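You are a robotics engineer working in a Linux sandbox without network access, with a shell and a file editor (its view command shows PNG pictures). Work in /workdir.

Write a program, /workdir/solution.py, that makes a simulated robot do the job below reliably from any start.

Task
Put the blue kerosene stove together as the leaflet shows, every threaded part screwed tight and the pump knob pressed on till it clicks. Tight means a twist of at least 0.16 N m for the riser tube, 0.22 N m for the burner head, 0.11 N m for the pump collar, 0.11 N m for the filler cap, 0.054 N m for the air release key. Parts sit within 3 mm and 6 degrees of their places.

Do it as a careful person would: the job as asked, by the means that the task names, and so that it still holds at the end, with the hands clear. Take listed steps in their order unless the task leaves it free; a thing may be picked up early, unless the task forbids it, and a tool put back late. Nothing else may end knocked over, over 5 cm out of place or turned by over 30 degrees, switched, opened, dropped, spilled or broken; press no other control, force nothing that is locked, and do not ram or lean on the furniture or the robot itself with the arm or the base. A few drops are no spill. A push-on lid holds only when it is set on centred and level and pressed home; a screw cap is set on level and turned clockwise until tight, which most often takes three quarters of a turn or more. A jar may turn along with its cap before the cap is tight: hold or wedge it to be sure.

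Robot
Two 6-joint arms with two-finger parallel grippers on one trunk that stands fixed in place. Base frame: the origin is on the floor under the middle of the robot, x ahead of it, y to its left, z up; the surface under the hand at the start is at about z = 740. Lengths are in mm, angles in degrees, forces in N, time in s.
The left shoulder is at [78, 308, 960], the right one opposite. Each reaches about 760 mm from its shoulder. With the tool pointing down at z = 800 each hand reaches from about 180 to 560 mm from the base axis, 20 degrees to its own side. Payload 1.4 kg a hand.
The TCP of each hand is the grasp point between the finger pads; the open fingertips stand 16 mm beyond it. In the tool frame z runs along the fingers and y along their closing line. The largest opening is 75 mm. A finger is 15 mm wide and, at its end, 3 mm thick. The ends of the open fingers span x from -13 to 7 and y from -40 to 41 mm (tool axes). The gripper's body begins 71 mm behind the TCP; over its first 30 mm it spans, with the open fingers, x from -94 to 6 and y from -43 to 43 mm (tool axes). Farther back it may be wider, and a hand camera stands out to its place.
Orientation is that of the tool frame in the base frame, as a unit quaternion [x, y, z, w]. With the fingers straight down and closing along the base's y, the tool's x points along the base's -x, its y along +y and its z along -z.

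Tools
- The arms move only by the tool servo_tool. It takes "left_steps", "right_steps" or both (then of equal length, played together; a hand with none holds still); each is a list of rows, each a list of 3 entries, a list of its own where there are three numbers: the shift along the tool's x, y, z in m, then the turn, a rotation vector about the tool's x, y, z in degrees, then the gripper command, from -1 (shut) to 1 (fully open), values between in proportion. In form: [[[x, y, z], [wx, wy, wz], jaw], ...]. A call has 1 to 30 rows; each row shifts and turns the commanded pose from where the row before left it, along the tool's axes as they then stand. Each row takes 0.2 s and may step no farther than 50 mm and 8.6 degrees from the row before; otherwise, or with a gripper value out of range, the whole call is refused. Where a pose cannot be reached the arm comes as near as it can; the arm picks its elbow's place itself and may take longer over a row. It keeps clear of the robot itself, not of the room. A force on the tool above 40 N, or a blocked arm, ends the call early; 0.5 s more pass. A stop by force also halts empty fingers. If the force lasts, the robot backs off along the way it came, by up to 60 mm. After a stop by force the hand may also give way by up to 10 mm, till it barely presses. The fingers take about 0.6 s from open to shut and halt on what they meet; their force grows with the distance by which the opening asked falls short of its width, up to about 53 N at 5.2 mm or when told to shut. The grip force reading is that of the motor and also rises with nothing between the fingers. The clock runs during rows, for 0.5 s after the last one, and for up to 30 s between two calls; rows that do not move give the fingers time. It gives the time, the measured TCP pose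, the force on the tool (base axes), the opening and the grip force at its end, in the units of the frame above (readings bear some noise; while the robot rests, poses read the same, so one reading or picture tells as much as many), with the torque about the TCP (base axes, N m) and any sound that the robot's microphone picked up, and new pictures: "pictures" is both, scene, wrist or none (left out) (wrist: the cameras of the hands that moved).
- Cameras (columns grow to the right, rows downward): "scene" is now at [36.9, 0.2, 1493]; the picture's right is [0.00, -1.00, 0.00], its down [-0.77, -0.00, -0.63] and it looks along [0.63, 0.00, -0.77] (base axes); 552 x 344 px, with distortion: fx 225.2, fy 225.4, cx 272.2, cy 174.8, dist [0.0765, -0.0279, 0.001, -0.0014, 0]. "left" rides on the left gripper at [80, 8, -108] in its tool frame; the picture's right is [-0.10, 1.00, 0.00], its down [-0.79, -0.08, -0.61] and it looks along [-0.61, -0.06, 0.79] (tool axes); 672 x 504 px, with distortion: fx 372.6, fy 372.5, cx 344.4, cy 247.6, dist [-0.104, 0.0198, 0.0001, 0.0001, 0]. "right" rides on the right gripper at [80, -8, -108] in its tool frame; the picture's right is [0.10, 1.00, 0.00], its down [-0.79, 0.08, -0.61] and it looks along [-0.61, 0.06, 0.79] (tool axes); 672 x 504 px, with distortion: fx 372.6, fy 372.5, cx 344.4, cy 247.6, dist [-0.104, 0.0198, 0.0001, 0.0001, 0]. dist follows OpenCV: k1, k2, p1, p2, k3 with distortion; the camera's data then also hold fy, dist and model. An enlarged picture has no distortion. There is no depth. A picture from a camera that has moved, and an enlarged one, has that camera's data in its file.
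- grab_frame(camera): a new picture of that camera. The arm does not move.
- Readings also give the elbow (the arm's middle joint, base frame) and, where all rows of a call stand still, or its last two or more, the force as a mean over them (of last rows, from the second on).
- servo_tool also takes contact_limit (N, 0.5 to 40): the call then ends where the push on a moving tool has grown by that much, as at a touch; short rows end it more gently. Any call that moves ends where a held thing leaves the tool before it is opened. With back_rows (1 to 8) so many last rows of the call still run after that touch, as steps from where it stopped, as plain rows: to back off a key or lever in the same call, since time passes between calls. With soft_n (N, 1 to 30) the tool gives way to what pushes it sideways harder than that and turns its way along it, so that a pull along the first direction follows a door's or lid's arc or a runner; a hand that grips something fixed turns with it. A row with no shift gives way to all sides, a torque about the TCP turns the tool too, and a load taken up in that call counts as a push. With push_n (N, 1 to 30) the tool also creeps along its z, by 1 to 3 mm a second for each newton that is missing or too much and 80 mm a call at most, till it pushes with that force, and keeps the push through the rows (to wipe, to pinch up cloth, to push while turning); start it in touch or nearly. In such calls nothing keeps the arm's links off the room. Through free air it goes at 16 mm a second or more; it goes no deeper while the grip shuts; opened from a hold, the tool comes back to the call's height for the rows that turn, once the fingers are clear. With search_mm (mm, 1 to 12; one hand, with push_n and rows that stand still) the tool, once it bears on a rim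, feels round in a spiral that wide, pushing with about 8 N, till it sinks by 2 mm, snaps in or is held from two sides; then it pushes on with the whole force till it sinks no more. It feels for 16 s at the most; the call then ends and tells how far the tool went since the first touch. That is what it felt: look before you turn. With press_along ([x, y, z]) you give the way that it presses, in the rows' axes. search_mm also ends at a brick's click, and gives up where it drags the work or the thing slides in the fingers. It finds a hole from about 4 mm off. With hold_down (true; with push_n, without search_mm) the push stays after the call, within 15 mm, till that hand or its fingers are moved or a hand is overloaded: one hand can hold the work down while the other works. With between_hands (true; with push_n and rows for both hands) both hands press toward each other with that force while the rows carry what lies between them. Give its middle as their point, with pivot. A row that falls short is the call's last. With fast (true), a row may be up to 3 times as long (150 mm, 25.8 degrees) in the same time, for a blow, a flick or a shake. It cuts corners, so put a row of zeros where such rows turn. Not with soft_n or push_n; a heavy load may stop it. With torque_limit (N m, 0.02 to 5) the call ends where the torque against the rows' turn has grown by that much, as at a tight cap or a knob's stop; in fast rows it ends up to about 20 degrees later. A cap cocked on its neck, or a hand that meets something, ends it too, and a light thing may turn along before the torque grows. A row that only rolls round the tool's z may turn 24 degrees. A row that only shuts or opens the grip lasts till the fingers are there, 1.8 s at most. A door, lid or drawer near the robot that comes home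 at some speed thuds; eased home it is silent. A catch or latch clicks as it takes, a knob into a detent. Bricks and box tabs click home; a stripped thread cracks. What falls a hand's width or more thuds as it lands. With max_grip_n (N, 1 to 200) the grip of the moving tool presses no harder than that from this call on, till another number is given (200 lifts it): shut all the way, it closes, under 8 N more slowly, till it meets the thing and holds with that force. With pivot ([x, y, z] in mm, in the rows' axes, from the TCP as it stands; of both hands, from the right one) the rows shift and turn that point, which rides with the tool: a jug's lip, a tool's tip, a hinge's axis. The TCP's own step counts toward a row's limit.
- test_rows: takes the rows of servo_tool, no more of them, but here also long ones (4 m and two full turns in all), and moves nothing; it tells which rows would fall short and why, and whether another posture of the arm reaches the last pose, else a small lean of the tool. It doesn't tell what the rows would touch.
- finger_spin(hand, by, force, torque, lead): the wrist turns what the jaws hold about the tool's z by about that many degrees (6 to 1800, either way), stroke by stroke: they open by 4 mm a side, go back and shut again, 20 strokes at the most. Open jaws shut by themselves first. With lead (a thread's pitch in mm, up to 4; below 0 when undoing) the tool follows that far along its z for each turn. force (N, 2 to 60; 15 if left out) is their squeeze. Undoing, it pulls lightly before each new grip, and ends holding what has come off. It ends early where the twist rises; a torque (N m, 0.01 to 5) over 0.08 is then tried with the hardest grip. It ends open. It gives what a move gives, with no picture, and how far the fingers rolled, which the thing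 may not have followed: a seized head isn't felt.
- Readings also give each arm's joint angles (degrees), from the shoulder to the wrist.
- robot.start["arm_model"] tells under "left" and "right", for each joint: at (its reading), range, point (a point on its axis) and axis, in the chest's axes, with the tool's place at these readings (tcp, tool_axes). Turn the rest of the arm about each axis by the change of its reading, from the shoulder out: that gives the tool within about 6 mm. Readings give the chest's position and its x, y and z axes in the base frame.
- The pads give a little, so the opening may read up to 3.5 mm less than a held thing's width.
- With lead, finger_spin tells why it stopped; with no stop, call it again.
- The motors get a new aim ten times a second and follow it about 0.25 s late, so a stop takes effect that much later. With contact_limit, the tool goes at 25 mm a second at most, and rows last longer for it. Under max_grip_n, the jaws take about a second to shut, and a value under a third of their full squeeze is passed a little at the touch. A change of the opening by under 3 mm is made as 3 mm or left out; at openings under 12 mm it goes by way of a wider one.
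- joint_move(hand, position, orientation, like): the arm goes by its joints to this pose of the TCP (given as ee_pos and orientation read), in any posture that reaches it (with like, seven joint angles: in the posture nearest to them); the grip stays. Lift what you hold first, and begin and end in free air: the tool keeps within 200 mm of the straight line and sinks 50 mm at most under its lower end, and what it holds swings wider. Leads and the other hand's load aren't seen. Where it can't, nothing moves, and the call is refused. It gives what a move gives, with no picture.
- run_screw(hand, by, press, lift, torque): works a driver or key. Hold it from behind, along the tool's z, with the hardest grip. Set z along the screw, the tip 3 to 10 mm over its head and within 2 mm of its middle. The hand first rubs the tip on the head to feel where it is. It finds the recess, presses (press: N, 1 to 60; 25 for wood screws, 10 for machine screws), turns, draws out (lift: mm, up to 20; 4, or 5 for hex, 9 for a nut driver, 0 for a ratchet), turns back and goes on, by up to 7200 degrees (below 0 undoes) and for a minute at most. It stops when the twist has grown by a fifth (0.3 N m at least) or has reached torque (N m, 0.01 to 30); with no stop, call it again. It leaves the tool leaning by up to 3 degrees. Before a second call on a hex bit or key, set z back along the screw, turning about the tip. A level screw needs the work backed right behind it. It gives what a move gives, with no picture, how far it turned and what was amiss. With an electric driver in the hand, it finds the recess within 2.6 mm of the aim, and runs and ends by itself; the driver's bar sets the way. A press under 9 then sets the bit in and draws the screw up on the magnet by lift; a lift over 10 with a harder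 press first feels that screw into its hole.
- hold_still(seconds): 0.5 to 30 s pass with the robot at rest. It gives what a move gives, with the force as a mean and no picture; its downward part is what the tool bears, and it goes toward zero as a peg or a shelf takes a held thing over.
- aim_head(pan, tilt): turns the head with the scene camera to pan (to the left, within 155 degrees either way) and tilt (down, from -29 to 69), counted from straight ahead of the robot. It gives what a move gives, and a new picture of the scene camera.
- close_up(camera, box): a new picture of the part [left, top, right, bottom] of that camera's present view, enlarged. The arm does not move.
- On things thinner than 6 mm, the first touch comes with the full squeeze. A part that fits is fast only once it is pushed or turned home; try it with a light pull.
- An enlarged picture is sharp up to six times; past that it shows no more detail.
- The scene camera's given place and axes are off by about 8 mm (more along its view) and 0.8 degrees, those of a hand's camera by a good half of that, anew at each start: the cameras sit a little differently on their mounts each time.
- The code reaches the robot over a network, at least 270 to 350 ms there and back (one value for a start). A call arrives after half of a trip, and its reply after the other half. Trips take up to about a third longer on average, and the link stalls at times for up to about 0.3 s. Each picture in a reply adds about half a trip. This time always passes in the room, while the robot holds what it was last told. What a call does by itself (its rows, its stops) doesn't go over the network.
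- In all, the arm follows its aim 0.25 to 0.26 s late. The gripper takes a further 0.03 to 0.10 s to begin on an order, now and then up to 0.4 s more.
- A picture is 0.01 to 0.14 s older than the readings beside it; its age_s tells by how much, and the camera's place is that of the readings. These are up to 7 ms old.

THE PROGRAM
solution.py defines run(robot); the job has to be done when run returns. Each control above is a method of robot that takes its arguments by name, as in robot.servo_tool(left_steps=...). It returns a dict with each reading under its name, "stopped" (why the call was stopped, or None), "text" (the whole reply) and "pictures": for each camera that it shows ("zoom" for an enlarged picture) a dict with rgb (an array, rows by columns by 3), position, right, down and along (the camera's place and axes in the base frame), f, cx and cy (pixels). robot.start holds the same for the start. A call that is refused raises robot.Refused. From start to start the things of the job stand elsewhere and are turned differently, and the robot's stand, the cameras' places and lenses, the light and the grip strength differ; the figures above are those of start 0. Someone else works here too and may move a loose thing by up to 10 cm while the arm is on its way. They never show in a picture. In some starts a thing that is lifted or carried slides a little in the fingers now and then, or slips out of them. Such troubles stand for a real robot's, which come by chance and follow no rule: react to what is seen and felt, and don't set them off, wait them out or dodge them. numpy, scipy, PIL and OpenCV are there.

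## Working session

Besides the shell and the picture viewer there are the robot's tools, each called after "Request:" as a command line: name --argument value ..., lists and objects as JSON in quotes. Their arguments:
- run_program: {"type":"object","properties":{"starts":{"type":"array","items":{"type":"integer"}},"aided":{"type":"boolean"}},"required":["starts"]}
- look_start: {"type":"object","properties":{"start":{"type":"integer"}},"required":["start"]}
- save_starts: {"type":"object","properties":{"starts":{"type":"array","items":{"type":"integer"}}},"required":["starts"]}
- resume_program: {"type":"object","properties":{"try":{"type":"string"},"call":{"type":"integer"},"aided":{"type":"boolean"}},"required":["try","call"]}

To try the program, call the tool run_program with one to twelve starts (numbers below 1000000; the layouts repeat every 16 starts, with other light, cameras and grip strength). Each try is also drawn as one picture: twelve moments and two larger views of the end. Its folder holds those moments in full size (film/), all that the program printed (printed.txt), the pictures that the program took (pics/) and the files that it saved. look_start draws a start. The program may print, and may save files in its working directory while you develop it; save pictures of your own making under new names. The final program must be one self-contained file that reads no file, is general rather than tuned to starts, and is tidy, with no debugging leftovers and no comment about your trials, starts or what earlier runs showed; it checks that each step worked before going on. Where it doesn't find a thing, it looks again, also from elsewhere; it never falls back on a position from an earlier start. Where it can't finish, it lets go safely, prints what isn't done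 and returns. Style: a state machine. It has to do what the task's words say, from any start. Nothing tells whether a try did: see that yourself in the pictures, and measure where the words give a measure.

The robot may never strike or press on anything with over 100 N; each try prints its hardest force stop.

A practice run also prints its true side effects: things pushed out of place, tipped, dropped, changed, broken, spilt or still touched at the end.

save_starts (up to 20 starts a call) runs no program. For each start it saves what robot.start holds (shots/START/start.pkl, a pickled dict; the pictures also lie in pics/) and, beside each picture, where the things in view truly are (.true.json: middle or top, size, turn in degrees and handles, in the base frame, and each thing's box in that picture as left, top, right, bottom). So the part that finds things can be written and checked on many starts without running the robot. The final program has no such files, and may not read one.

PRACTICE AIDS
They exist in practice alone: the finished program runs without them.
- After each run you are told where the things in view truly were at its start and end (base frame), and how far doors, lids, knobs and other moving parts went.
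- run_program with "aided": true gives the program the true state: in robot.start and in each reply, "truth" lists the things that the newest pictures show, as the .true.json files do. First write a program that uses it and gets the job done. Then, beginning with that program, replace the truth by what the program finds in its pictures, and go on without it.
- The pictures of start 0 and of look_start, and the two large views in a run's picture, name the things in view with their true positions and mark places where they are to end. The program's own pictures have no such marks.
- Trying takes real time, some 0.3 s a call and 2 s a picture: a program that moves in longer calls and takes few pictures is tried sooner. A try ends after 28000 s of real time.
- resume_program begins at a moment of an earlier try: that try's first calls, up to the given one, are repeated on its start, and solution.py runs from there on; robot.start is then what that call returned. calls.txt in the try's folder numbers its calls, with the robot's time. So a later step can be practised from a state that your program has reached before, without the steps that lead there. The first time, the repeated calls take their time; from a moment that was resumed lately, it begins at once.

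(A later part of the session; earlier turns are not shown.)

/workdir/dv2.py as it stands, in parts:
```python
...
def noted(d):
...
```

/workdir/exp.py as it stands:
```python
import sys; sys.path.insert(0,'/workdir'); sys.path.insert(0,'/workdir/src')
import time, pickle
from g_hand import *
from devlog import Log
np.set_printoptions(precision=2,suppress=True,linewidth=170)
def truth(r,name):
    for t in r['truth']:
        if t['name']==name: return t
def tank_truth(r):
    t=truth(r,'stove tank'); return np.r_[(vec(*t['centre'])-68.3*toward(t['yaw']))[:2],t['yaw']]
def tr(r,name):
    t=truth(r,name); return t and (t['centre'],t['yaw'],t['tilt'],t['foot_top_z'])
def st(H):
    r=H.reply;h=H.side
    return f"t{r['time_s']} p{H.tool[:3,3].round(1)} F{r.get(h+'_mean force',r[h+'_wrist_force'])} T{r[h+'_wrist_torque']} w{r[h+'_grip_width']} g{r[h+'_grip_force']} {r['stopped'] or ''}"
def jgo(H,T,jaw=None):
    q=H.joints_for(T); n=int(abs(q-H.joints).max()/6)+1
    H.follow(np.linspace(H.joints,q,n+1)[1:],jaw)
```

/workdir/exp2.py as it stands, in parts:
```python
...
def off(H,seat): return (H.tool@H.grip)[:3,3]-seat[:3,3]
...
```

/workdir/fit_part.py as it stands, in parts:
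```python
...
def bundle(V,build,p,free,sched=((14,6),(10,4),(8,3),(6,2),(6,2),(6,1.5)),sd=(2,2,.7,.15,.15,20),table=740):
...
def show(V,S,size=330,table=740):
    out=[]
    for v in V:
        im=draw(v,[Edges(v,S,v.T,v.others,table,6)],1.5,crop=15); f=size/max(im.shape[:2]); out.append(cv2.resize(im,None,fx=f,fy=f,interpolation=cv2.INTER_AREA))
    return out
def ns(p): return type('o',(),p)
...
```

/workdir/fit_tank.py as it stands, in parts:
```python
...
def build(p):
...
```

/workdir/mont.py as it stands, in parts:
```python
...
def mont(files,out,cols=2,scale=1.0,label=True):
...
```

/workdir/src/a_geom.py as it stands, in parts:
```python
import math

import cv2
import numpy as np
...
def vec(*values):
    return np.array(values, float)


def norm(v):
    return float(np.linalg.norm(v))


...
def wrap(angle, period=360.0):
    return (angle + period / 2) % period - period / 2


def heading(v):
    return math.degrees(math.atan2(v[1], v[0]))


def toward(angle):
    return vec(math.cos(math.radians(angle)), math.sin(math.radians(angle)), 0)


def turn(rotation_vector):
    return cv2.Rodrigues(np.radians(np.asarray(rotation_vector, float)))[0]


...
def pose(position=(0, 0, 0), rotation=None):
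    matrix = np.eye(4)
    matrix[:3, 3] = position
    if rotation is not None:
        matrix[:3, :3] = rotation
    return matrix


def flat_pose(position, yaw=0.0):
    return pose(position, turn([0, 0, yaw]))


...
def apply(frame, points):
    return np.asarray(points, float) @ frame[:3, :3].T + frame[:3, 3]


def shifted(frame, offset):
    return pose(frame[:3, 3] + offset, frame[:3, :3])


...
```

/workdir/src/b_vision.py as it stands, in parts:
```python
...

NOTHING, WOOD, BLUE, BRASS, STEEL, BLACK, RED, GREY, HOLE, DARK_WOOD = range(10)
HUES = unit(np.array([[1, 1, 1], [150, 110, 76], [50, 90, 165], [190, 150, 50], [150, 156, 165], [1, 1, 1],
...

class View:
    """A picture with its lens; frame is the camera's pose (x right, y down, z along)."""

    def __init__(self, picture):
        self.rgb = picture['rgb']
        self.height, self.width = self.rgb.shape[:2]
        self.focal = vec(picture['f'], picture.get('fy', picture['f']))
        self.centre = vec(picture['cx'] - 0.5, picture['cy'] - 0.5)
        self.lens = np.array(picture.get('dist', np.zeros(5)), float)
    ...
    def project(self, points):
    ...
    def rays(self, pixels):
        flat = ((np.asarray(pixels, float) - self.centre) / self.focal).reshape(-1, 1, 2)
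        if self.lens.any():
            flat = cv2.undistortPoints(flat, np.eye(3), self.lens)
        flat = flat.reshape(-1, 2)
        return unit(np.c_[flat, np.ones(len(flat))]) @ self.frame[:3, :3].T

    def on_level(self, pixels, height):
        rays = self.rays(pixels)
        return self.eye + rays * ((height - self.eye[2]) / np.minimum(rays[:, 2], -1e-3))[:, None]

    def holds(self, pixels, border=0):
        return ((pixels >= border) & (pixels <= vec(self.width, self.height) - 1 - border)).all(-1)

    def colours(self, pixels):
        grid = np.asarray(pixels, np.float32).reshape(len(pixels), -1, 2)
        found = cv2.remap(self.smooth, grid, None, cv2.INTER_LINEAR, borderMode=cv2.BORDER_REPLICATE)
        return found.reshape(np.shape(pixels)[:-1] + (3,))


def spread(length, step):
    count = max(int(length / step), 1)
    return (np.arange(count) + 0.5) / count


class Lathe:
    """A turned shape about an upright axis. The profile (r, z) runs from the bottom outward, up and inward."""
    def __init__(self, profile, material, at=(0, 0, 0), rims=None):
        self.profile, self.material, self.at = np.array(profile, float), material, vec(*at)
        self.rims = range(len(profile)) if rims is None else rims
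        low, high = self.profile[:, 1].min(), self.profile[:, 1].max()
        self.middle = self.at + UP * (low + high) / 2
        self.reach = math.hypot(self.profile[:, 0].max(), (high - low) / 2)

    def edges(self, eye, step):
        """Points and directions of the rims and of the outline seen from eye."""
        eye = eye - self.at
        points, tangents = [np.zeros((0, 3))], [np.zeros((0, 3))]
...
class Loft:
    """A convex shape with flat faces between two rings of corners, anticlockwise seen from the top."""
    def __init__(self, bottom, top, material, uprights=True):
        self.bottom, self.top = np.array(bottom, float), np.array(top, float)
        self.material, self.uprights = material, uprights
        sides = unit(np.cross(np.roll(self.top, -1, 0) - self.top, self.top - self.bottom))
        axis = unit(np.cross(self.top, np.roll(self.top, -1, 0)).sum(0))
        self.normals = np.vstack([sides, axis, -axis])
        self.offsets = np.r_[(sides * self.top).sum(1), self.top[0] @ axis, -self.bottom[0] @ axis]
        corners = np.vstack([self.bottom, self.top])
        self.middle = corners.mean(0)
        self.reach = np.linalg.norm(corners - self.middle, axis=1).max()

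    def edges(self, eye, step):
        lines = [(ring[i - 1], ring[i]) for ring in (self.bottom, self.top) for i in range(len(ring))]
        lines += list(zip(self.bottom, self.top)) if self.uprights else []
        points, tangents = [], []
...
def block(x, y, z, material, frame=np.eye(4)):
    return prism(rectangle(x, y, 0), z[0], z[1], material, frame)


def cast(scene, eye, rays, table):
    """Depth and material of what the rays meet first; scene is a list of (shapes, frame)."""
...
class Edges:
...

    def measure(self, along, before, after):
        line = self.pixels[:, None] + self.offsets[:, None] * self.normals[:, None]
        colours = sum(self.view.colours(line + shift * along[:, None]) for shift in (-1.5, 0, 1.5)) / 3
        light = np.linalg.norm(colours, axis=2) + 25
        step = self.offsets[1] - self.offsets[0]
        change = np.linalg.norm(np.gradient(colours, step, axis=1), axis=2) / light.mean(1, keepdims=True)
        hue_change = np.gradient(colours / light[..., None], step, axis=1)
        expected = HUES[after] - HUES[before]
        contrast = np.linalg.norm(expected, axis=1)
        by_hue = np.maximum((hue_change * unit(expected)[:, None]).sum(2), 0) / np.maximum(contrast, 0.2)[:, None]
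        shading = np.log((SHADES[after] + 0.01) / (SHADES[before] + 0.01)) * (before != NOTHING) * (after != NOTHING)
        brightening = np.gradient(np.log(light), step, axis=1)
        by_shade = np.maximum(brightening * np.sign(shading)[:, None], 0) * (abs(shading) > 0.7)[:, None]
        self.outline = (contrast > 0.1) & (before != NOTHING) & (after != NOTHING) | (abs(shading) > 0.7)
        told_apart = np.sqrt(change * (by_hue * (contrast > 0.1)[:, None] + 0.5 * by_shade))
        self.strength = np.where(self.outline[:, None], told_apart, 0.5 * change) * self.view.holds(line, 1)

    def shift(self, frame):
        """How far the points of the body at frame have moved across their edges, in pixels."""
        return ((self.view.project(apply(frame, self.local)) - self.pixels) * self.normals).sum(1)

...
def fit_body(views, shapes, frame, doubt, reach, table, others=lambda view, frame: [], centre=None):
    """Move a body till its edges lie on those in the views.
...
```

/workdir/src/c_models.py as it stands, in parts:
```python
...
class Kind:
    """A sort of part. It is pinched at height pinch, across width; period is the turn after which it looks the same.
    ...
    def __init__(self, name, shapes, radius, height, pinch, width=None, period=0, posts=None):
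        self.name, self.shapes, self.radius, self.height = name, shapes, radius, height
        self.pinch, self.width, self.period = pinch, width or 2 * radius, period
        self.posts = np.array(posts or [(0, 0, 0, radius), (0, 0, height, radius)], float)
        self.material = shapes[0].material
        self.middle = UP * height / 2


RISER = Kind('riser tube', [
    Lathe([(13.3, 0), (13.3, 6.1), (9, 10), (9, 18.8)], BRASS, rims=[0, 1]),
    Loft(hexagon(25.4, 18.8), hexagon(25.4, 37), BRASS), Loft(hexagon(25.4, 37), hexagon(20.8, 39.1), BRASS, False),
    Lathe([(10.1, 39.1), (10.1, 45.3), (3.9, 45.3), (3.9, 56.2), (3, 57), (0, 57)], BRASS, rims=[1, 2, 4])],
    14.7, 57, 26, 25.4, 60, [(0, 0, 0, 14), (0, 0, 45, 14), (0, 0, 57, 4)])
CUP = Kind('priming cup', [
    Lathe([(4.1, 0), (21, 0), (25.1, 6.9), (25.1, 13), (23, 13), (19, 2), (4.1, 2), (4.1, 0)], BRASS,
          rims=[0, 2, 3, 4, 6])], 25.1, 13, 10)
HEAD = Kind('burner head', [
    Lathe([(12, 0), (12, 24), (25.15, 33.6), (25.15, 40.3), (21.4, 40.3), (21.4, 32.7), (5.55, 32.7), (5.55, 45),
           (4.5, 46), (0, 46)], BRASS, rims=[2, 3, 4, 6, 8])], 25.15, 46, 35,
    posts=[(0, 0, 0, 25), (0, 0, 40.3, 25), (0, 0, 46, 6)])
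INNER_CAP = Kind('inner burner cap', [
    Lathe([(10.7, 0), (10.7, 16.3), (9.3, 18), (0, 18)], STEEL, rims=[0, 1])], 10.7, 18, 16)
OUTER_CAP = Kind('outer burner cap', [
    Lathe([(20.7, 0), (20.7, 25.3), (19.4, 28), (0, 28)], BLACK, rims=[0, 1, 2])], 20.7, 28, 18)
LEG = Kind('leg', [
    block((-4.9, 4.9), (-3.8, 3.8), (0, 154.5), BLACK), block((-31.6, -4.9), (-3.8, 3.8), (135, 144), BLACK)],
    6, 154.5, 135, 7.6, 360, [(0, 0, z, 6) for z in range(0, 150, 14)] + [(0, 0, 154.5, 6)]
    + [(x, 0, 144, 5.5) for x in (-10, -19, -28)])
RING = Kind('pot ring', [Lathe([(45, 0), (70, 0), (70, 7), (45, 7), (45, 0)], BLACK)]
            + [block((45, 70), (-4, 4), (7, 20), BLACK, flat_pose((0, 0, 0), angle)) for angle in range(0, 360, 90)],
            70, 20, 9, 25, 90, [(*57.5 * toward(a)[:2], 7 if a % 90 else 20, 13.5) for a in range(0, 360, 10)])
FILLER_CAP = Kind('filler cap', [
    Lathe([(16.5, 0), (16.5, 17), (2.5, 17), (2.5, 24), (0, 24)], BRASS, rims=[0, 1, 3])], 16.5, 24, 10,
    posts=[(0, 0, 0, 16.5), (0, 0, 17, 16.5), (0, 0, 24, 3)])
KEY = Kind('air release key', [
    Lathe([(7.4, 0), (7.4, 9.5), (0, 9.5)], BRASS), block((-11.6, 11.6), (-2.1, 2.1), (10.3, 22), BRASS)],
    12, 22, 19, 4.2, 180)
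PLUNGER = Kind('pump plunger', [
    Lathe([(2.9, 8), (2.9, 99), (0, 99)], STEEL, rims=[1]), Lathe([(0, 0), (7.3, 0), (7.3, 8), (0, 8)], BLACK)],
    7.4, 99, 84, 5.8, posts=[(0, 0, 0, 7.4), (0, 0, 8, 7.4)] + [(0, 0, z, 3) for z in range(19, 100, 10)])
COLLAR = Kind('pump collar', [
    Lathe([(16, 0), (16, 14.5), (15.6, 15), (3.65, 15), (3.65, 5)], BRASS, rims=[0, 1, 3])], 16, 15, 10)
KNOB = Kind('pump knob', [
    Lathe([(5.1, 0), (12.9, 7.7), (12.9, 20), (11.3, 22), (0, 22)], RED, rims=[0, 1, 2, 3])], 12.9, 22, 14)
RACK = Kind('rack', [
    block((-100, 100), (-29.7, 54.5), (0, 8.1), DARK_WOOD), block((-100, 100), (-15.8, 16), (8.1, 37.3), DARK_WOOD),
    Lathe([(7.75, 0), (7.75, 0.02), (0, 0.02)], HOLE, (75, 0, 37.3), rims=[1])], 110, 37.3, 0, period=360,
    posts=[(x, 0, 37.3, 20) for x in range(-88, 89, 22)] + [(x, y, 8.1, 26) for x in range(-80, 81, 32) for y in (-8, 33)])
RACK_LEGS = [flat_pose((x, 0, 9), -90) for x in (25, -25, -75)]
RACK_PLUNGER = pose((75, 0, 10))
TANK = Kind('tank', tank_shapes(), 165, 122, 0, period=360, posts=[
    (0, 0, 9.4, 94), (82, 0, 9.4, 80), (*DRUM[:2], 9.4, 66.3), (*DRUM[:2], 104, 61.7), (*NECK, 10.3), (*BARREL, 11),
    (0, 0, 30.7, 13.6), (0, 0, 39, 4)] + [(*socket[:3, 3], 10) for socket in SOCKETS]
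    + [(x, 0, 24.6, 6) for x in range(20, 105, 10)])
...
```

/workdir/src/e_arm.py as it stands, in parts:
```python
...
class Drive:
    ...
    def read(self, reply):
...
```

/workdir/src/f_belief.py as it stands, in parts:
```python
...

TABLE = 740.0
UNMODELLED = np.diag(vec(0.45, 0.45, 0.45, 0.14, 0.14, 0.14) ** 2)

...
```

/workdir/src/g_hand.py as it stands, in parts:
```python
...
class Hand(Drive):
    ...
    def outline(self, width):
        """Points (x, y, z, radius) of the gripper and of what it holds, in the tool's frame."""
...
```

View /workdir/v/a.png

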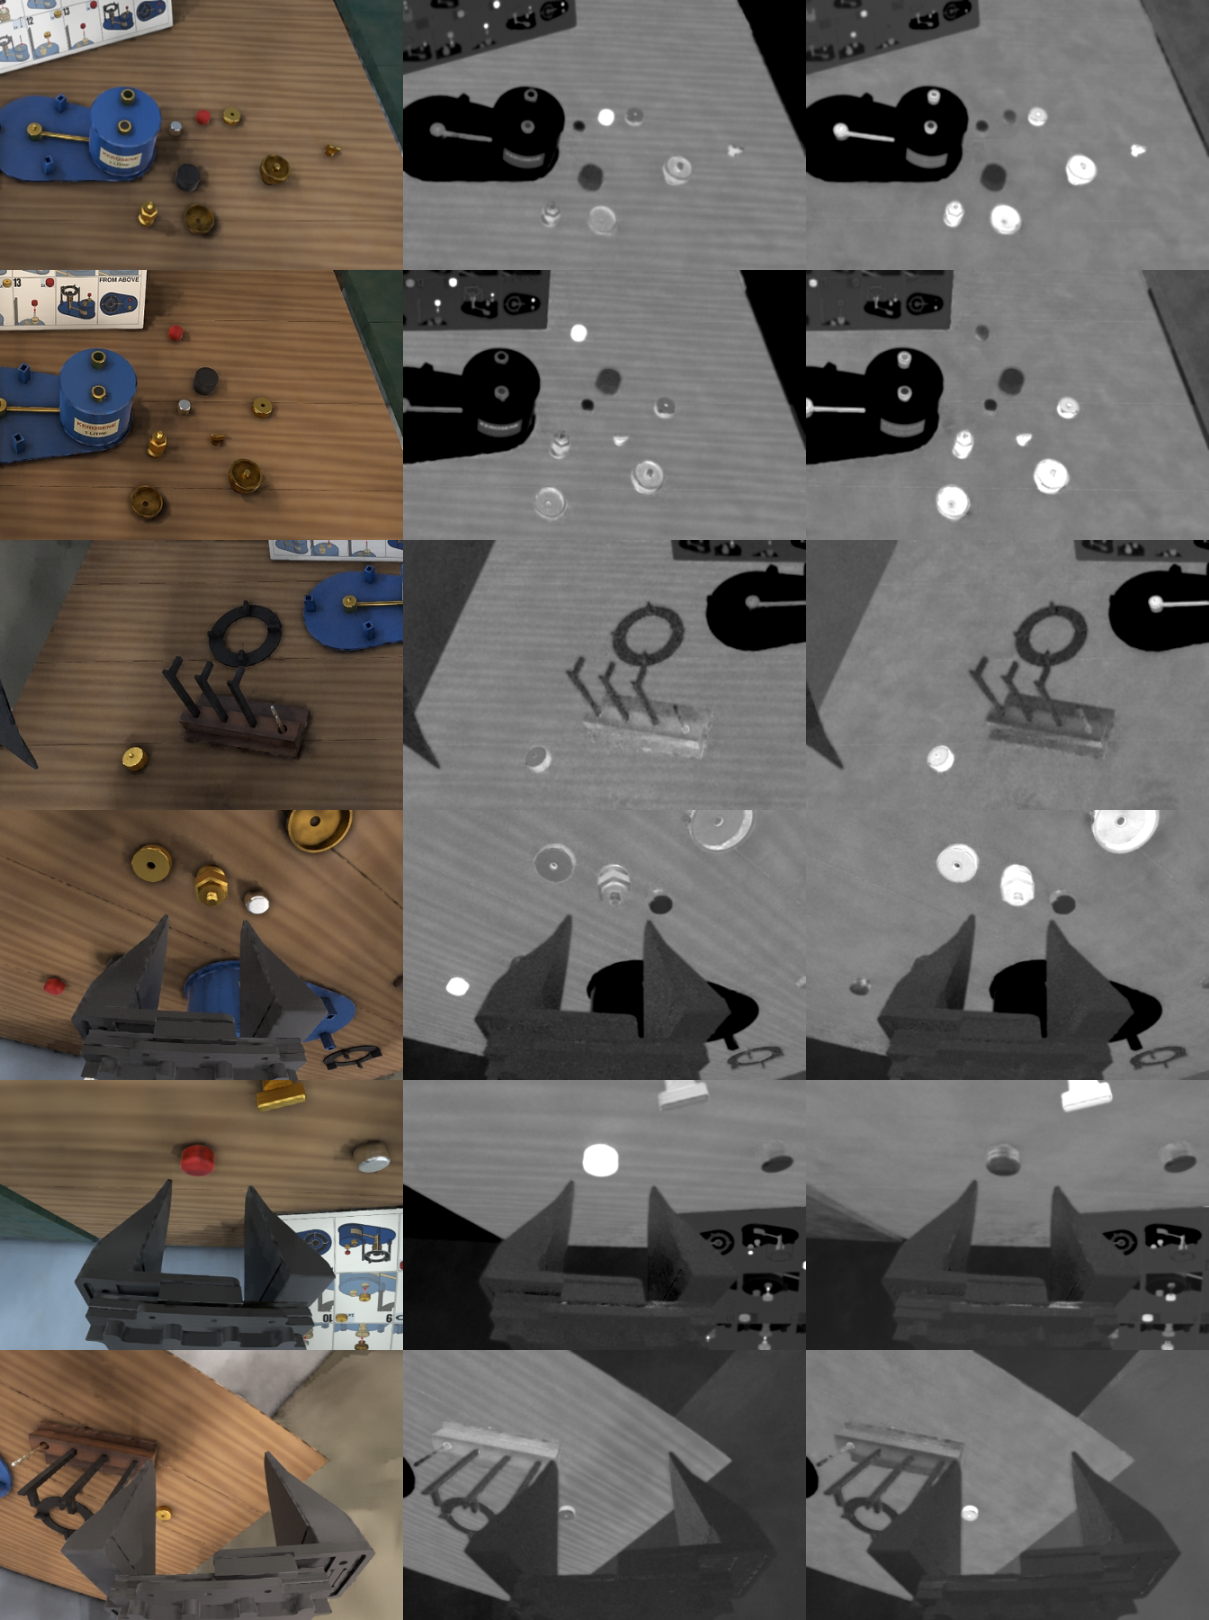

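```bash
cd /workdir && cat fit_part.py
```

```text
from dv import *
from c_models import *
def part_views(run,name):
    out=[];last=None
    for n,k,r in load(run):
        if r.get('pictures'): last=list(r['pictures'].values())[0]
        if n=='note:part' and k['name']==name:
            v=View(rgb(last)); v.frame=k['frame']; v.others=[(gripper_shapes(k['width']),k['tool'])]; v.k=k; out.append(v)
    return out
def alledges(S,v,T,steps):
    eye=apply(inverse(T),v.eye)
    return np.concatenate([s.edges(eye,st)[0] for s,st in zip(S,steps)])
def bundle(V,build,p,free,sched=((14,6),(10,4),(8,3),(6,2),(6,2),(6,1.5)),sd=(2,2,.7,.15,.15,20),table=740):
    "each view has v.T (pose of the part)"
    for v in V:
        if not hasattr(v,'T0'): v.T0=v.T.copy()
    for span,blur in sched:
        S=build(p); Sp=[build({**p,k:p[k]+1e-4}) for k in free]; n=len(free)
        A=np.zeros((n+6*len(V),)*2);y=np.zeros(len(A)); A[:n,:n]+=np.eye(n)*2; ss=sw=0
        for gi,v in enumerate(V):
            T=v.T; W=1/np.array(getattr(v,'sd',sd))**2*10; sl=slice(n+6*gi,n+6*gi+6); A[sl,sl]+=np.diag(W); y[sl]-=W*twist_between(v.T0,T)
            E=Edges(v,S,T,v.others,table,span,4)
            if not len(E.pixels): continue
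            eye=apply(inverse(T),v.eye); steps=[max(4*norm(s.middle-eye)/v.focal[0],.3) for s in S]
            t,w=E.targets(np.zeros(len(E.pixels)),blur); w=w*np.where(E.outline,1,.5)
            N=len(alledges(S,v,T,steps)); Jm=np.zeros((len(t),len(A)))
            for i,s in enumerate(Sp):
                L=alledges(s,v,T,steps)
                if len(L)==N: Jm[:,i]=((v.project(apply(T,L[E.index]))-E.pixels)*E.normals).sum(1)/1e-4
            for i,e in enumerate(np.eye(6)): Jm[:,n+6*gi+i]=E.shift(nudged(T,e*.01))/.01
            A+=Jm.T@(Jm*w[:,None]);y+=Jm.T@(w*t);ss+=(w*t*t).sum();sw+=w.sum()
        x=np.linalg.solve(A,y)
        for i,k in enumerate(free): p[k]+=x[i]
        for gi,v in enumerate(V): v.T=nudged(v.T,x[n+6*gi:n+6*gi+6])
    print('rms',round(math.sqrt(ss/sw),2),int(sw),', '.join(f'{k}={p[k]:.2f}' for k in p))
    for v in V: print('   ',v.T[:3,3],round(heading(v.T[:3,0]),1),round(lean_of(v.T),1))
    return p
def show(V,S,size=330,table=740):
    out=[]
    for v in V:
        im=draw(v,[Edges(v,S,v.T,v.others,table,6)],1.5,crop=15); f=size/max(im.shape[:2]); out.append(cv2.resize(im,None,fx=f,fy=f,interpolation=cv2.INTER_AREA))
    return out
def ns(p): return type('o',(),p)
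def hexa(r,z): return [r/math.cos(math.pi/6)*toward(a)+UP*z for a in range(30,390,60)]
M={}
M['riser tube']=(dict(rf=13,zf=8,rn=9,zn=13,h=12.5,zh0=18,zh1=37,h2=10.8,zh2=40,rc=10,zc=45,rs=3.4,zs=56.5,rt=2.7,top=57),
  lambda g:[Lathe([(g.rf,0),(g.rf,g.zf),(g.rn,g.zn),(g.rn,g.zh0)],BRASS,rims=[0,1]),Loft(hexa(g.h,g.zh0),hexa(g.h,g.zh1),BRASS),Loft(hexa(g.h,g.zh1),hexa(g.h2,g.zh2),BRASS,False),Lathe([(g.rc,g.zh2),(g.rc,g.zc),(g.rs,g.zc),(g.rs,g.zs),(g.rt,g.top),(0,g.top)],BRASS,rims=[1,2,4])],['top'],-75)
M['priming cup']=(dict(rb=22,r=24.8,zb=3,top=13,ri=22.7,rh=4,zf=2),lambda g:[Lathe([(g.rh,0),(g.rb,0),(g.r,g.zb),(g.r,g.top),(g.ri,g.top),(g.ri,g.zf),(g.rh,g.zf),(g.rh,0)],BRASS,rims=[0,2,3,4,6])],['top','rb','zf'],0)
M['burner head']=(dict(rf=12,rb=23,zb=22,r=25,zr=32,top=38,ri=21.5,zi=30,rp=5,zp=45,rt=3.8,H=46),lambda g:[Lathe([(g.rf,0),(g.rf,g.zb),(g.rb,g.zb),(g.rb,g.zr),(g.r,g.zr),(g.r,g.top),(g.ri,g.top),(g.ri,g.zi),(g.rp,g.zi),(g.rp,g.zp),(g.rt,g.H),(0,g.H)],BRASS,rims=[2,4,5,6,8,10])],['H','rf','zp'],0)
M['pump collar']=(dict(r=16,top=15,rt=15.3,zc=14.3,rh=3.3),lambda g:[Lathe([(g.r,0),(g.r,g.zc),(g.rt,g.top),(g.rh,g.top),(g.rh,5)],BRASS,rims=[0,2,3])],['top','zc'],0)
M['air release key']=(dict(r=7.5,zh=9,w=12,t=2.3,top=22,z0=9),lambda g:[Lathe([(g.r,0),(g.r,g.zh),(0,g.zh)],BRASS),block((-g.w,g.w),(-g.t,g.t),(g.z0,g.top),BRASS)],['top'],-83)
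M['outer burner cap']=(dict(r=20.5,zc=26,rt=19,top=28),lambda g:[Lathe([(g.r,0),(g.r,g.zc),(g.rt,g.top),(0,g.top)],BLACK,rims=[0,1,2])],['top'],0)
M['inner burner cap']=(dict(r=11,zc=16.5,rt=9.5,top=18),lambda g:[Lathe([(g.r,0),(g.r,g.zc),(g.rt,g.top),(0,g.top)],STEEL,rims=[0,1,2])],['top'],0)
M['pump knob']=(dict(rb=9,r=13,zb=5,zc=20,rt=11.5,top=22),lambda g:[Lathe([(g.rb,0),(g.r,g.zb),(g.r,g.zc),(g.rt,g.top),(0,g.top)],RED,rims=[0,1,2,3])],['top'],0)
if __name__=='__main__':
    import sys
    I=[]
    for name in (M if len(sys.argv)<2 else [n for n in M if any(a in n for a in sys.argv[1:])]):
        p,b,fixed,yaw=M[name]; build=lambda p:b(ns(p)); V=part_views(12,name)
        if name=='pump collar': V=V[:2]
        for v in V:
            T=flat_pose(np.r_[v.k['P'][:2]+[8.5,4],740],yaw)
            v.T=fit_body([v],build(p),T,[6,6,.1,.01,.01,5 if yaw else .01],8,740,lambda v,f:v.others).frame
        print(name); bundle(V,build,p,[k for k in p if k not in fixed]); I+=show(V,build(p),270)
    mont(I,'v/a.png',6)
```

```bash
cd /workdir && cp -r src /tmp/src_old && python3 - <<'E'
p='src/b_vision.py'; s=open(p).read()
a=s.index('NOTHING, WOOD'); b=s.index('class View:')
s=s[:a]+'''NOTHING, WOOD, BLUE, BRASS, STEEL, MIRROR, BLACK, RED, GREY, HOLE, DARK_WOOD = range(11)
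# By material, how its tone (log red/green, log green/blue, log brightness) differs from the table's.
TONES = np.array([(np.nan, np.nan, np.nan), (0, 0, 0), (-0.8, -0.75, -0.1), (0, 0.5, 0), (-0.22, -0.25, 0.3),
                  (np.nan, np.nan, np.nan), (-0.18, -0.22, -0.9), (0.9, -0.15, -0.1), (-0.22, -0.26, -0.6),
                  (np.nan, np.nan, -1.8), (0.07, -0.09, -0.5)])
TONE_WEIGHTS = vec(1, 1, 0.05)


def tones_of(colours):
    red, green, blue = np.moveaxis(np.log(colours + 4), -1, 0)
    return np.stack([red - green, green - blue, (red + green + blue) / 3], -1)


def ramp(values, low, high):
    return np.clip((values - low) / (high - low), 0, 1)


def sample(image, pixels):
    grid = np.asarray(pixels, np.float32).reshape(len(pixels), -1, 2)
    found = cv2.remap(image, grid, None, cv2.INTER_LINEAR, borderMode=cv2.BORDER_REPLICATE)
    return found.reshape(np.shape(pixels)[:-1] + image.shape[2:])


'''+s[b:]
a=s.index('    def colours(self, pixels):'); b=s.index('def spread(')
s=s[:a]+'''    @cached_property
    def likeness(self):
        """By material, how much each pixel looks like it."""
        tones = tones_of(self.smooth)
        table = tones[::3, ::3][(abs(tones[::3, ::3, :2] - (0.3, 0.35)) < (0.18, 0.2)).all(-1)]
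        tones -= np.median(table, 0) if len(table) > 200 else vec(0.23, 0.28, 4.5)
        redder, yellower, brighter = np.moveaxis(tones, -1, 0)
        brass, blue = ramp(yellower, 0.1, 0.25), ramp(-redder - yellower, 0.8, 1.05)
        red = ramp(redder, 0.25, 0.45) * (1 - brass)
        plain = ramp(-redder - yellower, 0.1, 0.22) * (1 - blue)
        return {WOOD: ramp(-np.hypot(redder, yellower), -0.13, -0.06), BRASS: brass, BLUE: blue, RED: red,
                BLACK: plain * ramp(-brighter, -0.1, 0.3), STEEL: plain * ramp(brighter, -0.5, -0.1),
                DARK_WOOD: ramp(redder - yellower, 0.03, 0.08) * (1 - red) * ramp(-brighter, -0.3, 0),
                HOLE: ramp(-brighter, 0.4, 0.8)}


'''+s[b:]
a=s.index('    def measure(self, along'); b=s.index('    def shift(self, frame)')
s=s[:a]+'''    def measure(self, along, before, after):
        line = self.pixels[:, None] + self.offsets[:, None] * self.normals[:, None]
        colours = sum(sample(self.view.smooth, line + shift * along[:, None]) for shift in (-1.5, 0, 1.5)) / 3
        step = self.offsets[1] - self.offsets[0]
        light = np.linalg.norm(colours, axis=2).mean(1, keepdims=True) + 25
        change = np.linalg.norm(np.gradient(colours, step, axis=1), axis=2) / light
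        expected = np.nan_to_num(TONES[after] - TONES[before])
        contrast = expected ** 2 @ TONE_WEIGHTS
        self.outline = contrast > 0.02
        share = (np.gradient(tones_of(colours), step, axis=1) * (expected * TONE_WEIGHTS)[:, None]).sum(2)
        share = np.maximum(share, 0) / np.maximum(contrast, 0.02)[:, None]
        self.strength = np.where(self.outline[:, None], np.cbrt(change * share ** 2) * 0.7, 0.5 * change)
        self.strength *= self.view.holds(line, 1)

'''+s[b:]
s=s.replace('''        self.reach = math.hypot(self.profile[:, 0].max(), (high - low) / 2)
''','''        self.reach = math.hypot(self.profile[:, 0].max(), (high - low) / 2)

    def moved(self, frame):
        return Lathe(self.profile, self.material, apply(frame, self.at), self.rims)
''')
s=s.replace('''        self.reach = np.linalg.norm(corners - self.middle, axis=1).max()
''','''        self.reach = np.linalg.norm(corners - self.middle, axis=1).max()

    def moved(self, frame):
        return Loft(apply(frame, self.bottom), apply(frame, self.top), self.material, self.uprights)
''')
open(p,'w').write(s)
p='src/a_geom.py'; s=open(p).read()
s=s.replace("import math\n","import math\nfrom functools import cached_property\n",1)
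open(p,'w').write(s)
p='src/c_models.py'; s=open(p).read()
s=s.replace("""    Lathe([(10.7, 0), (10.7, 16.3), (9.3, 18), (0, 18)], STEEL, rims=[0, 1])], 10.7, 18, 16)""",
"""    Lathe([(10.7, 16.3), (9.3, 18), (0, 18)], STEEL, rims=[0]), Lathe([(10.7, 0), (10.7, 16.3)], MIRROR, rims=[0])],
    10.7, 18, 16)""")
s=s.replace("Lathe([(2.9, 8), (2.9, 99), (0, 99)], STEEL, rims=[1])","Lathe([(2.9, 8), (2.9, 99), (0, 99)], MIRROR, rims=[1])")
open(p,'w').write(s)
E
cat > fit2.py <<'E'
from dv2 import *
from fit_part import bundle, show, ns
A=noted('014_start48'); I=[]
def prep(ns_,kind,build,p,yaw_sd):
    V=[A[n] for n in ns_]
    for v in V:
        th=[t for t in v.things if t.kind is kind][0]; v.others=v.gripper+[(t.kind.shapes,t.frame) for t in v.things if t.kind is LEG]
        f=fit_body([v],build(p),shifted(th.frame,[7,2,0]),[8,8,.1,.01,.01,yaw_sd],10,740,lambda v,f:v.others); v.T=f.frame; print(f.support)
    return V
b=lambda g:[Lathe([(g.ri,0),(g.ro,0),(g.ro,g.t),(g.ri,g.t),(g.ri,0)],BLACK,rims=[0,1,2,3])]+[block((g.l0,g.l1),(-g.w,g.w),(g.t,g.top),BLACK,flat_pose((0,0,0),a)) for a in range(0,360,90)]
p=dict(ri=41,ro=70,t=6,l0=41,l1=67,w=3.5,top=20); build=lambda p:b(ns(p)); V=prep((17,18,19),RING,build,p,10)
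bundle(V,build,p,[k for k in p if k!='top']); I+=show(V,build(p),430)
b=lambda g:[Lathe([(g.r,0),(g.r,g.h),(g.rs,g.h),(g.rs,g.zs),(g.rt,g.top),(0,g.top)],BRASS,rims=[0,1,4])]
p=dict(r=16.5,h=17,rs=2.8,zs=23.3,rt=2.1,top=24); build=lambda p:b(ns(p)); V=prep((20,21),FILLER_CAP,build,p,.01)
bundle(V,build,p,[k for k in p if k not in('top','zs')]); I+=show(V,build(p),430)
mont(I,'v/a.png',3)
E
python3 fit2.py
```

```text
0.4468583991814354
0.44285656449217536
0.41533926113894865
rms 0.71 1293 ri=43.03, ro=71.25, t=0.94, l0=44.34, l1=68.60, w=3.47, top=20.00
    [629.17 385.38 739.85] -76.5 0.1
    [628.48 386.03 739.67] -76.3 0.1
    [629.39 389.31 740.7 ] -76.5 0.1
0.7956127888730141
0.7130830527297167
rms 0.73 388 r=16.51, h=16.69, rs=3.01, zs=23.30, rt=2.02, top=24.00
    [411.01 509.15 740.02] -72.0 0.0
    [411.08 507.85 739.9 ] -72.1 0.0
```

View /workdir/v/a.png

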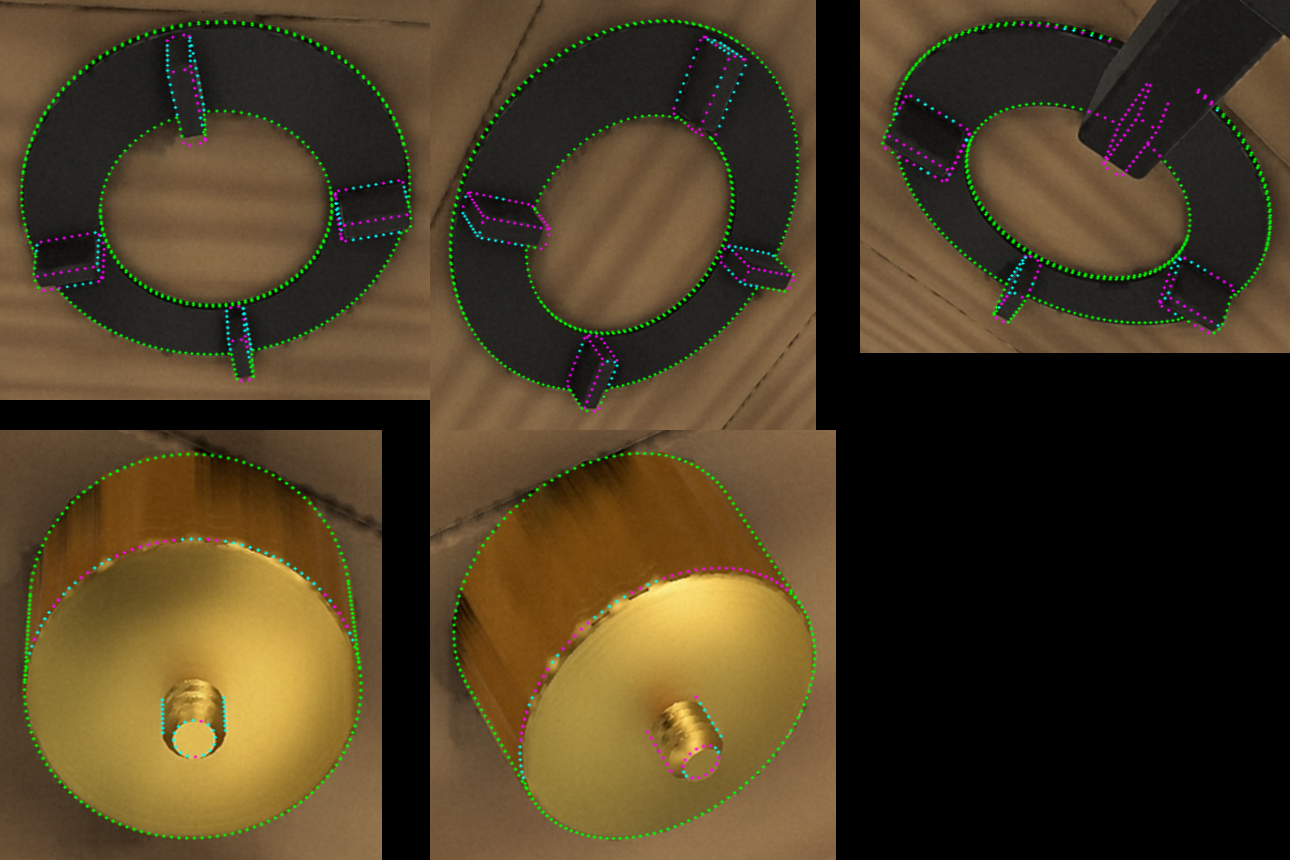

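```bash
cd /workdir && python3 - <<'E'
p='src/c_models.py'; s=open(p).read()
a=s.index("RING = Kind"); b=s.index("KEY = Kind")
s=s[:a]+'''RING = Kind('pot ring', [Lathe([(42.5, 0), (70, 0), (70, 4), (42.5, 4), (42.5, 0)], BLACK)]
            + [block((44, 68), (-3.5, 3.5), (4, 20), BLACK, flat_pose((0, 0, 0), angle)) for angle in range(0, 360, 90)],
            70, 20, 14, 24, 90, [(*56 * toward(a)[:2], 4 if a % 90 else 20, 14) for a in range(0, 360, 10)])
FILLER_CAP = Kind('filler cap', [
    Lathe([(16.5, 0), (16.5, 16.8), (3, 16.8), (3, 23.3), (2, 24), (0, 24)], BRASS, rims=[0, 1, 4])], 16.5, 24, 10,
    posts=[(0, 0, 0, 16.5), (0, 0, 17, 16.5), (0, 0, 24, 3)])
'''+s[b:]
s=s.replace("""        self.middle = UP * height / 2
""","""        self.middle = UP * height / 2
        self.reach = max(norm(shape.middle - self.middle) + shape.reach for shape in shapes)
""")
s=s.replace("""RACK_PLUNGER = pose((75, 0, 10))
""","""RACK_PLUNGER = pose((75, 0, 10))
FULL_RACK = Kind('rack', RACK.shapes + [shape.moved(frame) for frame in RACK_LEGS for shape in LEG.shapes], 110, 100, 0,
                 period=360)
""")
open(p,'w').write(s)
E
cat > src/c_search.py <<'E'
from c_models import *


# ---------------------------------------------------------------------------
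# Searching a picture for parts that stand on the table
# ---------------------------------------------------------------------------

TABLE = 740.0


def pixel_grid(middle, count, step):
    line = np.arange(-count, count + 1) * step
    return np.stack(np.meshgrid(line + middle[0], line + middle[1]), -1)


class Search:
    """Looks for the shapes of parts among the colours of a view, leaving out what the bodies in hidden cover."""

    def __init__(self, view, hidden):
        self.view = view
        pixels = np.stack(np.meshgrid(np.arange(2, view.width, 4), np.arange(2, view.height, 4)), -1)
        material = cast(hidden, view.eye, view.rays(pixels), TABLE)[1].reshape(pixels.shape[:2])
        clear = cv2.erode((material == WOOD).astype(np.float32), np.ones((3, 3)))
        self.clear = cv2.resize(clear, (view.width, view.height))
        self.clear[[0, -1]] = self.clear[:, [0, -1]] = 0

    def spots(self, kind):
        """Places on the table where a patch of the kind's colour shows, and how wide each patch is."""
        mask = (self.view.likeness[kind.material] * self.clear > 0.5).astype(np.uint8)
        _, _, boxes, middles = cv2.connectedComponentsWithStats(cv2.morphologyEx(mask, cv2.MORPH_CLOSE, np.ones((3, 3))))
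        for box, point in zip(boxes[1:], self.view.on_level(middles[1:], TABLE + kind.middle[2]) if mask.any() else ()):
            scale = norm(point - self.view.eye) / self.view.focal[0]
            if box[4] * scale ** 2 > 0.3 * kind.radius ** 2 and max(box[2:4]) * scale < 6 * kind.reach + 120:
                yield point - kind.middle, max(box[2:4]) * scale

    def match(self, kind, frame, span):
        """How well the kind matches at best within span of frame, and where."""
        view, middle = self.view, apply(frame, kind.middle)
        centre, scale = view.project(middle), view.focal[0] / ((middle - view.eye) @ view.frame[:3, 2])
        step = kind.reach * scale / 22
        inner, outer = pixel_grid(centre, 28, step), pixel_grid(centre, 29 + int(span * scale / step), step)
        drawn = cast([(kind.shapes, frame)], view.eye, view.rays(inner), TABLE - 0.5)[1].reshape(inner.shape[:2])
        body = (drawn > WOOD).astype(np.float32)
        ring = cv2.dilate(body, np.ones((7, 7))) - cv2.dilate(body, np.ones((2, 2)) if step > 1.5 else np.ones((3, 3)))
        clear = sample(self.clear, outer)
        seen = {material: sample(image, outer) * clear for material, image in view.likeness.items()}

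        def total(image, mask):
            return cv2.matchTemplate(image, mask.astype(np.float32), cv2.TM_CCORR)
        materials = [material for material in seen if material != WOOD and (drawn == material).any()]
        area = np.isin(drawn, materials)
        shown = total(clear, area)
        filled = sum(total(seen[material], drawn == material) for material in materials) / (shown + 1)
        spilt = total(0.6 * seen[kind.material] + 0.4 * (clear - seen[WOOD]), ring) / (total(clear, ring) + 1)
        quality = (filled - spilt) * (0.85 + 0.15 * shown / (area.sum() + 1)) * (shown > 0.45 * area.sum())
        best = np.array(np.unravel_index(quality.argmax(), quality.shape))
        found = view.on_level(centre + (best[::-1] - (len(quality) - 1) / 2) * step, middle[2])[0]
        return quality.max(), shifted(frame, found - middle)

    def closest(self, kind, place, span):
        """The best match about a place, at any turn."""
        yaws = np.arange(0, kind.period, 15) if kind.period else [0]
        quality, frame = max((self.match(kind, flat_pose(place, yaw), span) for yaw in yaws), key=lambda pair: pair[0])
        for spread in (6, 3) if kind.period else (0,):
            trials = [frame @ flat_pose((0, 0, 0), yaw) for yaw in {-spread, 0, spread}]
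            quality, frame = max((self.match(kind, trial, 0.2 * kind.reach) for trial in trials), key=lambda pair: pair[0])
        return quality, frame

    def candidates(self, kind, near=None, within=150.0):
        """Matches of the kind, the best first."""
        found = []
        for place, width in self.spots(kind):
            if (near is None or norm((place - near)[:2]) < within + width / 2) and 150 < place[0] < 950:
                found.append(self.closest(kind, place, max(width / 2 - kind.radius, 0) + 0.5 * kind.reach))
        return sorted(found, key=lambda pair: -pair[0])
E
sed -i 's/^from c_models import \*/from c_search import */' src/d_chain.py
python3 - <<'E'
p='/workdir/src/f_belief.py'; s=open(p).read()
s=s.replace("TABLE = 740.0\n","")
open(p,'w').write(s)
E
cat > ts1.py <<'E'
from dv2 import *
import time,sys
from exp2 import from_truth
from exp import tank_truth
BR=[HEAD,CUP,RISER,FILLER_CAP,COLLAR,KEY]
for s in (101,102,103,104,105,106,107,108,109,110,111,113):
    A=noted(f'015_start{s}'); T=[t for t in map(from_truth,A[4].state['truth']) if t]; tt=tank_truth(A[4].state)
    t0=time.process_time(); v=A[4]; c=Search(v,[]).candidates(TANK); t1=time.process_time()
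    q,fr=c[0]; print(s,'tank',[round(float(x[0]),2) for x in c],(fr[:2,3]-tt[:2]).round(0),round(heading(fr[:3,0])-tt[2]),round(t1-t0,2),end=' | ')
    f=fit_body([A[5]],TANK.shapes,fr,[8,8,.1,.01,.01,4],12,TABLE); off=np.r_[f.frame[:2,3]-tt[:2],0]; print(off.round(0),round(f.support,2),end=' | ')
    hid=[(TANK.shapes,f.frame)]
    t0=time.process_time(); S=Search(A[7],hid); c=S.candidates(FULL_RACK); r=[t for t in T if t.kind is RACK][0]
    if c: print('rack',[round(float(x[0]),2) for x in c],(c[0][1][:2,3]-r.place[:2]-off[:2]).round(0),round(wrap(heading(c[0][1][:3,0])-heading(r.frame[:3,0]))),round(time.process_time()-t0,2)); hid.append((FULL_RACK.shapes,c[0][1]))
    SS=[Search(A[n],hid) for n in (6,7)]; t0=time.process_time(); line=''
    for k in BR+[INNER_CAP,OUTER_CAP,KNOB,RING]:
        c=sum((S.candidates(k) for S in SS),[]); t=[t for t in T if t.kind is k]
        if not t: continue
        good=[x for x in c if norm(x[1][:3,3]-t[0].place-off)<25]; bad=[x for x in c if norm(x[1][:3,3]-t[0].place-off)>=25]
        line+=f"{k.name.split()[-1][:4]} {max([x[0] for x in good]+[0]):.2f}/{max([x[0] for x in bad]+[0]):.2f}  "
    print('    ',line,round(time.process_time()-t0,2))
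E
python3 ts1.py
```

```text
101 tank [0.74] [-5. -2.] 0 0.67 | [-9. -9.  0.] 0.62 | rack [0.78, 0.1] [  1. -10.] 0 1.27
     head 0.93/0.85  cup 0.92/0.71  tube 0.94/0.68  cap 0.91/0.87  coll 0.87/0.79  key 0.85/0.50  cap 0.94/0.55  cap 0.94/0.48  knob 0.71/-0.00  ring 0.84/0.18   5.0
102 tank [0.75] [-11.   6.] -2 0.68 | [-16.  10.   0.] 0.73 | rack [0.9, 0.27] [ 4. -6.] 1 1.42
     head 0.95/0.72  cup 0.79/0.71  tube 0.95/0.80  cap 0.92/0.92  coll 0.84/0.82  key 0.90/0.57  cap 0.96/0.70  cap 0.96/0.43  knob 0.73/0.04  ring 0.92/0.19   3.88
103 tank [0.61] [-6. 12.] -1 0.67 | [-10.   7.   0.] 0.82 | rack [0.84] [-1. -6.] -1 0.69
     head 0.95/0.83  cup 0.89/0.72  tube 0.95/0.73  cap 0.73/0.91  coll 0.82/0.65  key 0.86/0.47  cap 0.95/0.34  cap 0.91/0.42  knob 0.66/0.00  ring 0.91/0.17   5.0
104 tank [0.72] [10. -6.] -2 0.67 | [ 4. -5.  0.] 0.84 | rack [0.85, 0.42, 0.32] [-2. -2.] 0 2.04
     head 0.88/0.53  cup 0.82/0.60  tube 0.96/0.70  cap 0.82/0.88  coll 0.75/0.74  key 0.74/0.58  cap 0.94/0.66  cap 0.93/0.41  knob 0.65/0.00  ring 0.89/0.20   4.67
105 tank [0.76] [ 12. -14.] 1 0.67 | [ 14. -11.   0.] 0.8 | rack [0.88, 0.69] [ 9. -1.] 2 1.3
     head 0.91/0.89  cup 0.86/0.64  tube 0.94/0.67  cap 0.91/0.89  coll 0.82/0.64  key 0.86/0.48  cap 0.96/0.55  cap 0.94/0.40  knob 0.68/0.00  ring 0.91/0.17   4.71
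106 tank [0.61] [-2. -2.] -3 0.67 | [-2. -8.  0.] 0.65 | rack [0.86, 0.29, 0.23] [ 7. -6.] -1 1.93
     head 0.92/0.86  cup 0.92/0.67  tube 0.95/0.75  cap 0.93/0.87  coll 0.78/0.64  key 0.87/0.48  cap 0.94/0.58  cap 0.92/0.41  knob 0.64/0.00  ring 0.88/0.18   5.15
107 tank [0.66] [ 16. -11.] -3 0.67 | [ 7. -6.  0.] 0.83 | rack [0.92, 0.32] [-2. -0.] -1 1.29
     head 0.92/0.90  cup 0.86/0.63  tube 0.96/0.73  cap 0.95/0.89  coll 0.78/0.67  key 0.86/0.50  cap 0.96/0.36  cap 0.93/0.41  knob 0.69/0.00  ring 0.88/0.20   3.72
108 tank [0.64] [-17.  10.] 3 0.66 | [-14.   3.   0.] 0.71 | rack [0.85, 0.29, 0.25] [ 2. -5.] 1 2.02
     head 0.95/0.85  cup 0.90/0.73  tube 0.86/0.72  cap 0.72/0.89  coll 0.88/0.74  key 0.85/0.63  cap 0.93/0.57  cap 0.91/0.41  knob 0.63/0.00  ring 0.84/0.22   5.19
109 tank [0.78] [1. 2.] -1 0.67 | [-7.  5.  0.] 0.81 | rack [0.88, 0.34] [-1. -1.] 0 1.3
     head 0.93/0.87  cup 0.91/0.67  tube 0.90/0.74  cap 0.94/0.91  coll 0.85/0.75  key 0.87/0.50  cap 0.91/0.69  cap 0.95/0.41  knob 0.71/0.00  ring 0.93/0.19   3.88
110 tank [0.7] [ 2. -4.] 4 0.7 | [4. 1. 0.] 0.83 | rack [0.82] [5. 0.] -1 0.72
     head 0.94/0.82  cup 0.92/0.65  tube 0.96/0.71  cap 0.77/0.90  coll 0.86/0.75  key 0.90/0.63  cap 0.92/0.49  cap 0.95/0.39  knob 0.68/-0.00  ring 0.90/0.20   4.1
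111 tank [0.72] [ 9. -2.] -2 0.67 | [ 3. -2.  0.] 0.73 | rack [0.82] [-6. -7.] -1 0.67
     head 0.95/0.83  cup 0.93/0.65  tube 0.94/0.76  cap 0.87/0.88  coll 0.83/0.66  key 0.88/0.45  cap 0.94/0.75  cap 0.92/0.42  knob 0.65/0.00  ring 0.92/0.23   4.33
113 tank [0.64] [ 10. -12.] -3 0.67 | [  0. -11.   0.] 0.71 | rack [0.88, 0.36, 0.24] [ 7. -5.] 0 1.87
     head 0.94/0.87  cup 0.89/0.76  tube 0.93/0.74  cap 0.93/0.90  coll 0.82/0.71  key 0.80/0.48  cap 0.96/0.67  cap 0.92/0.38  knob 0.68/0.00  ring 0.87/0.19   5.03
```

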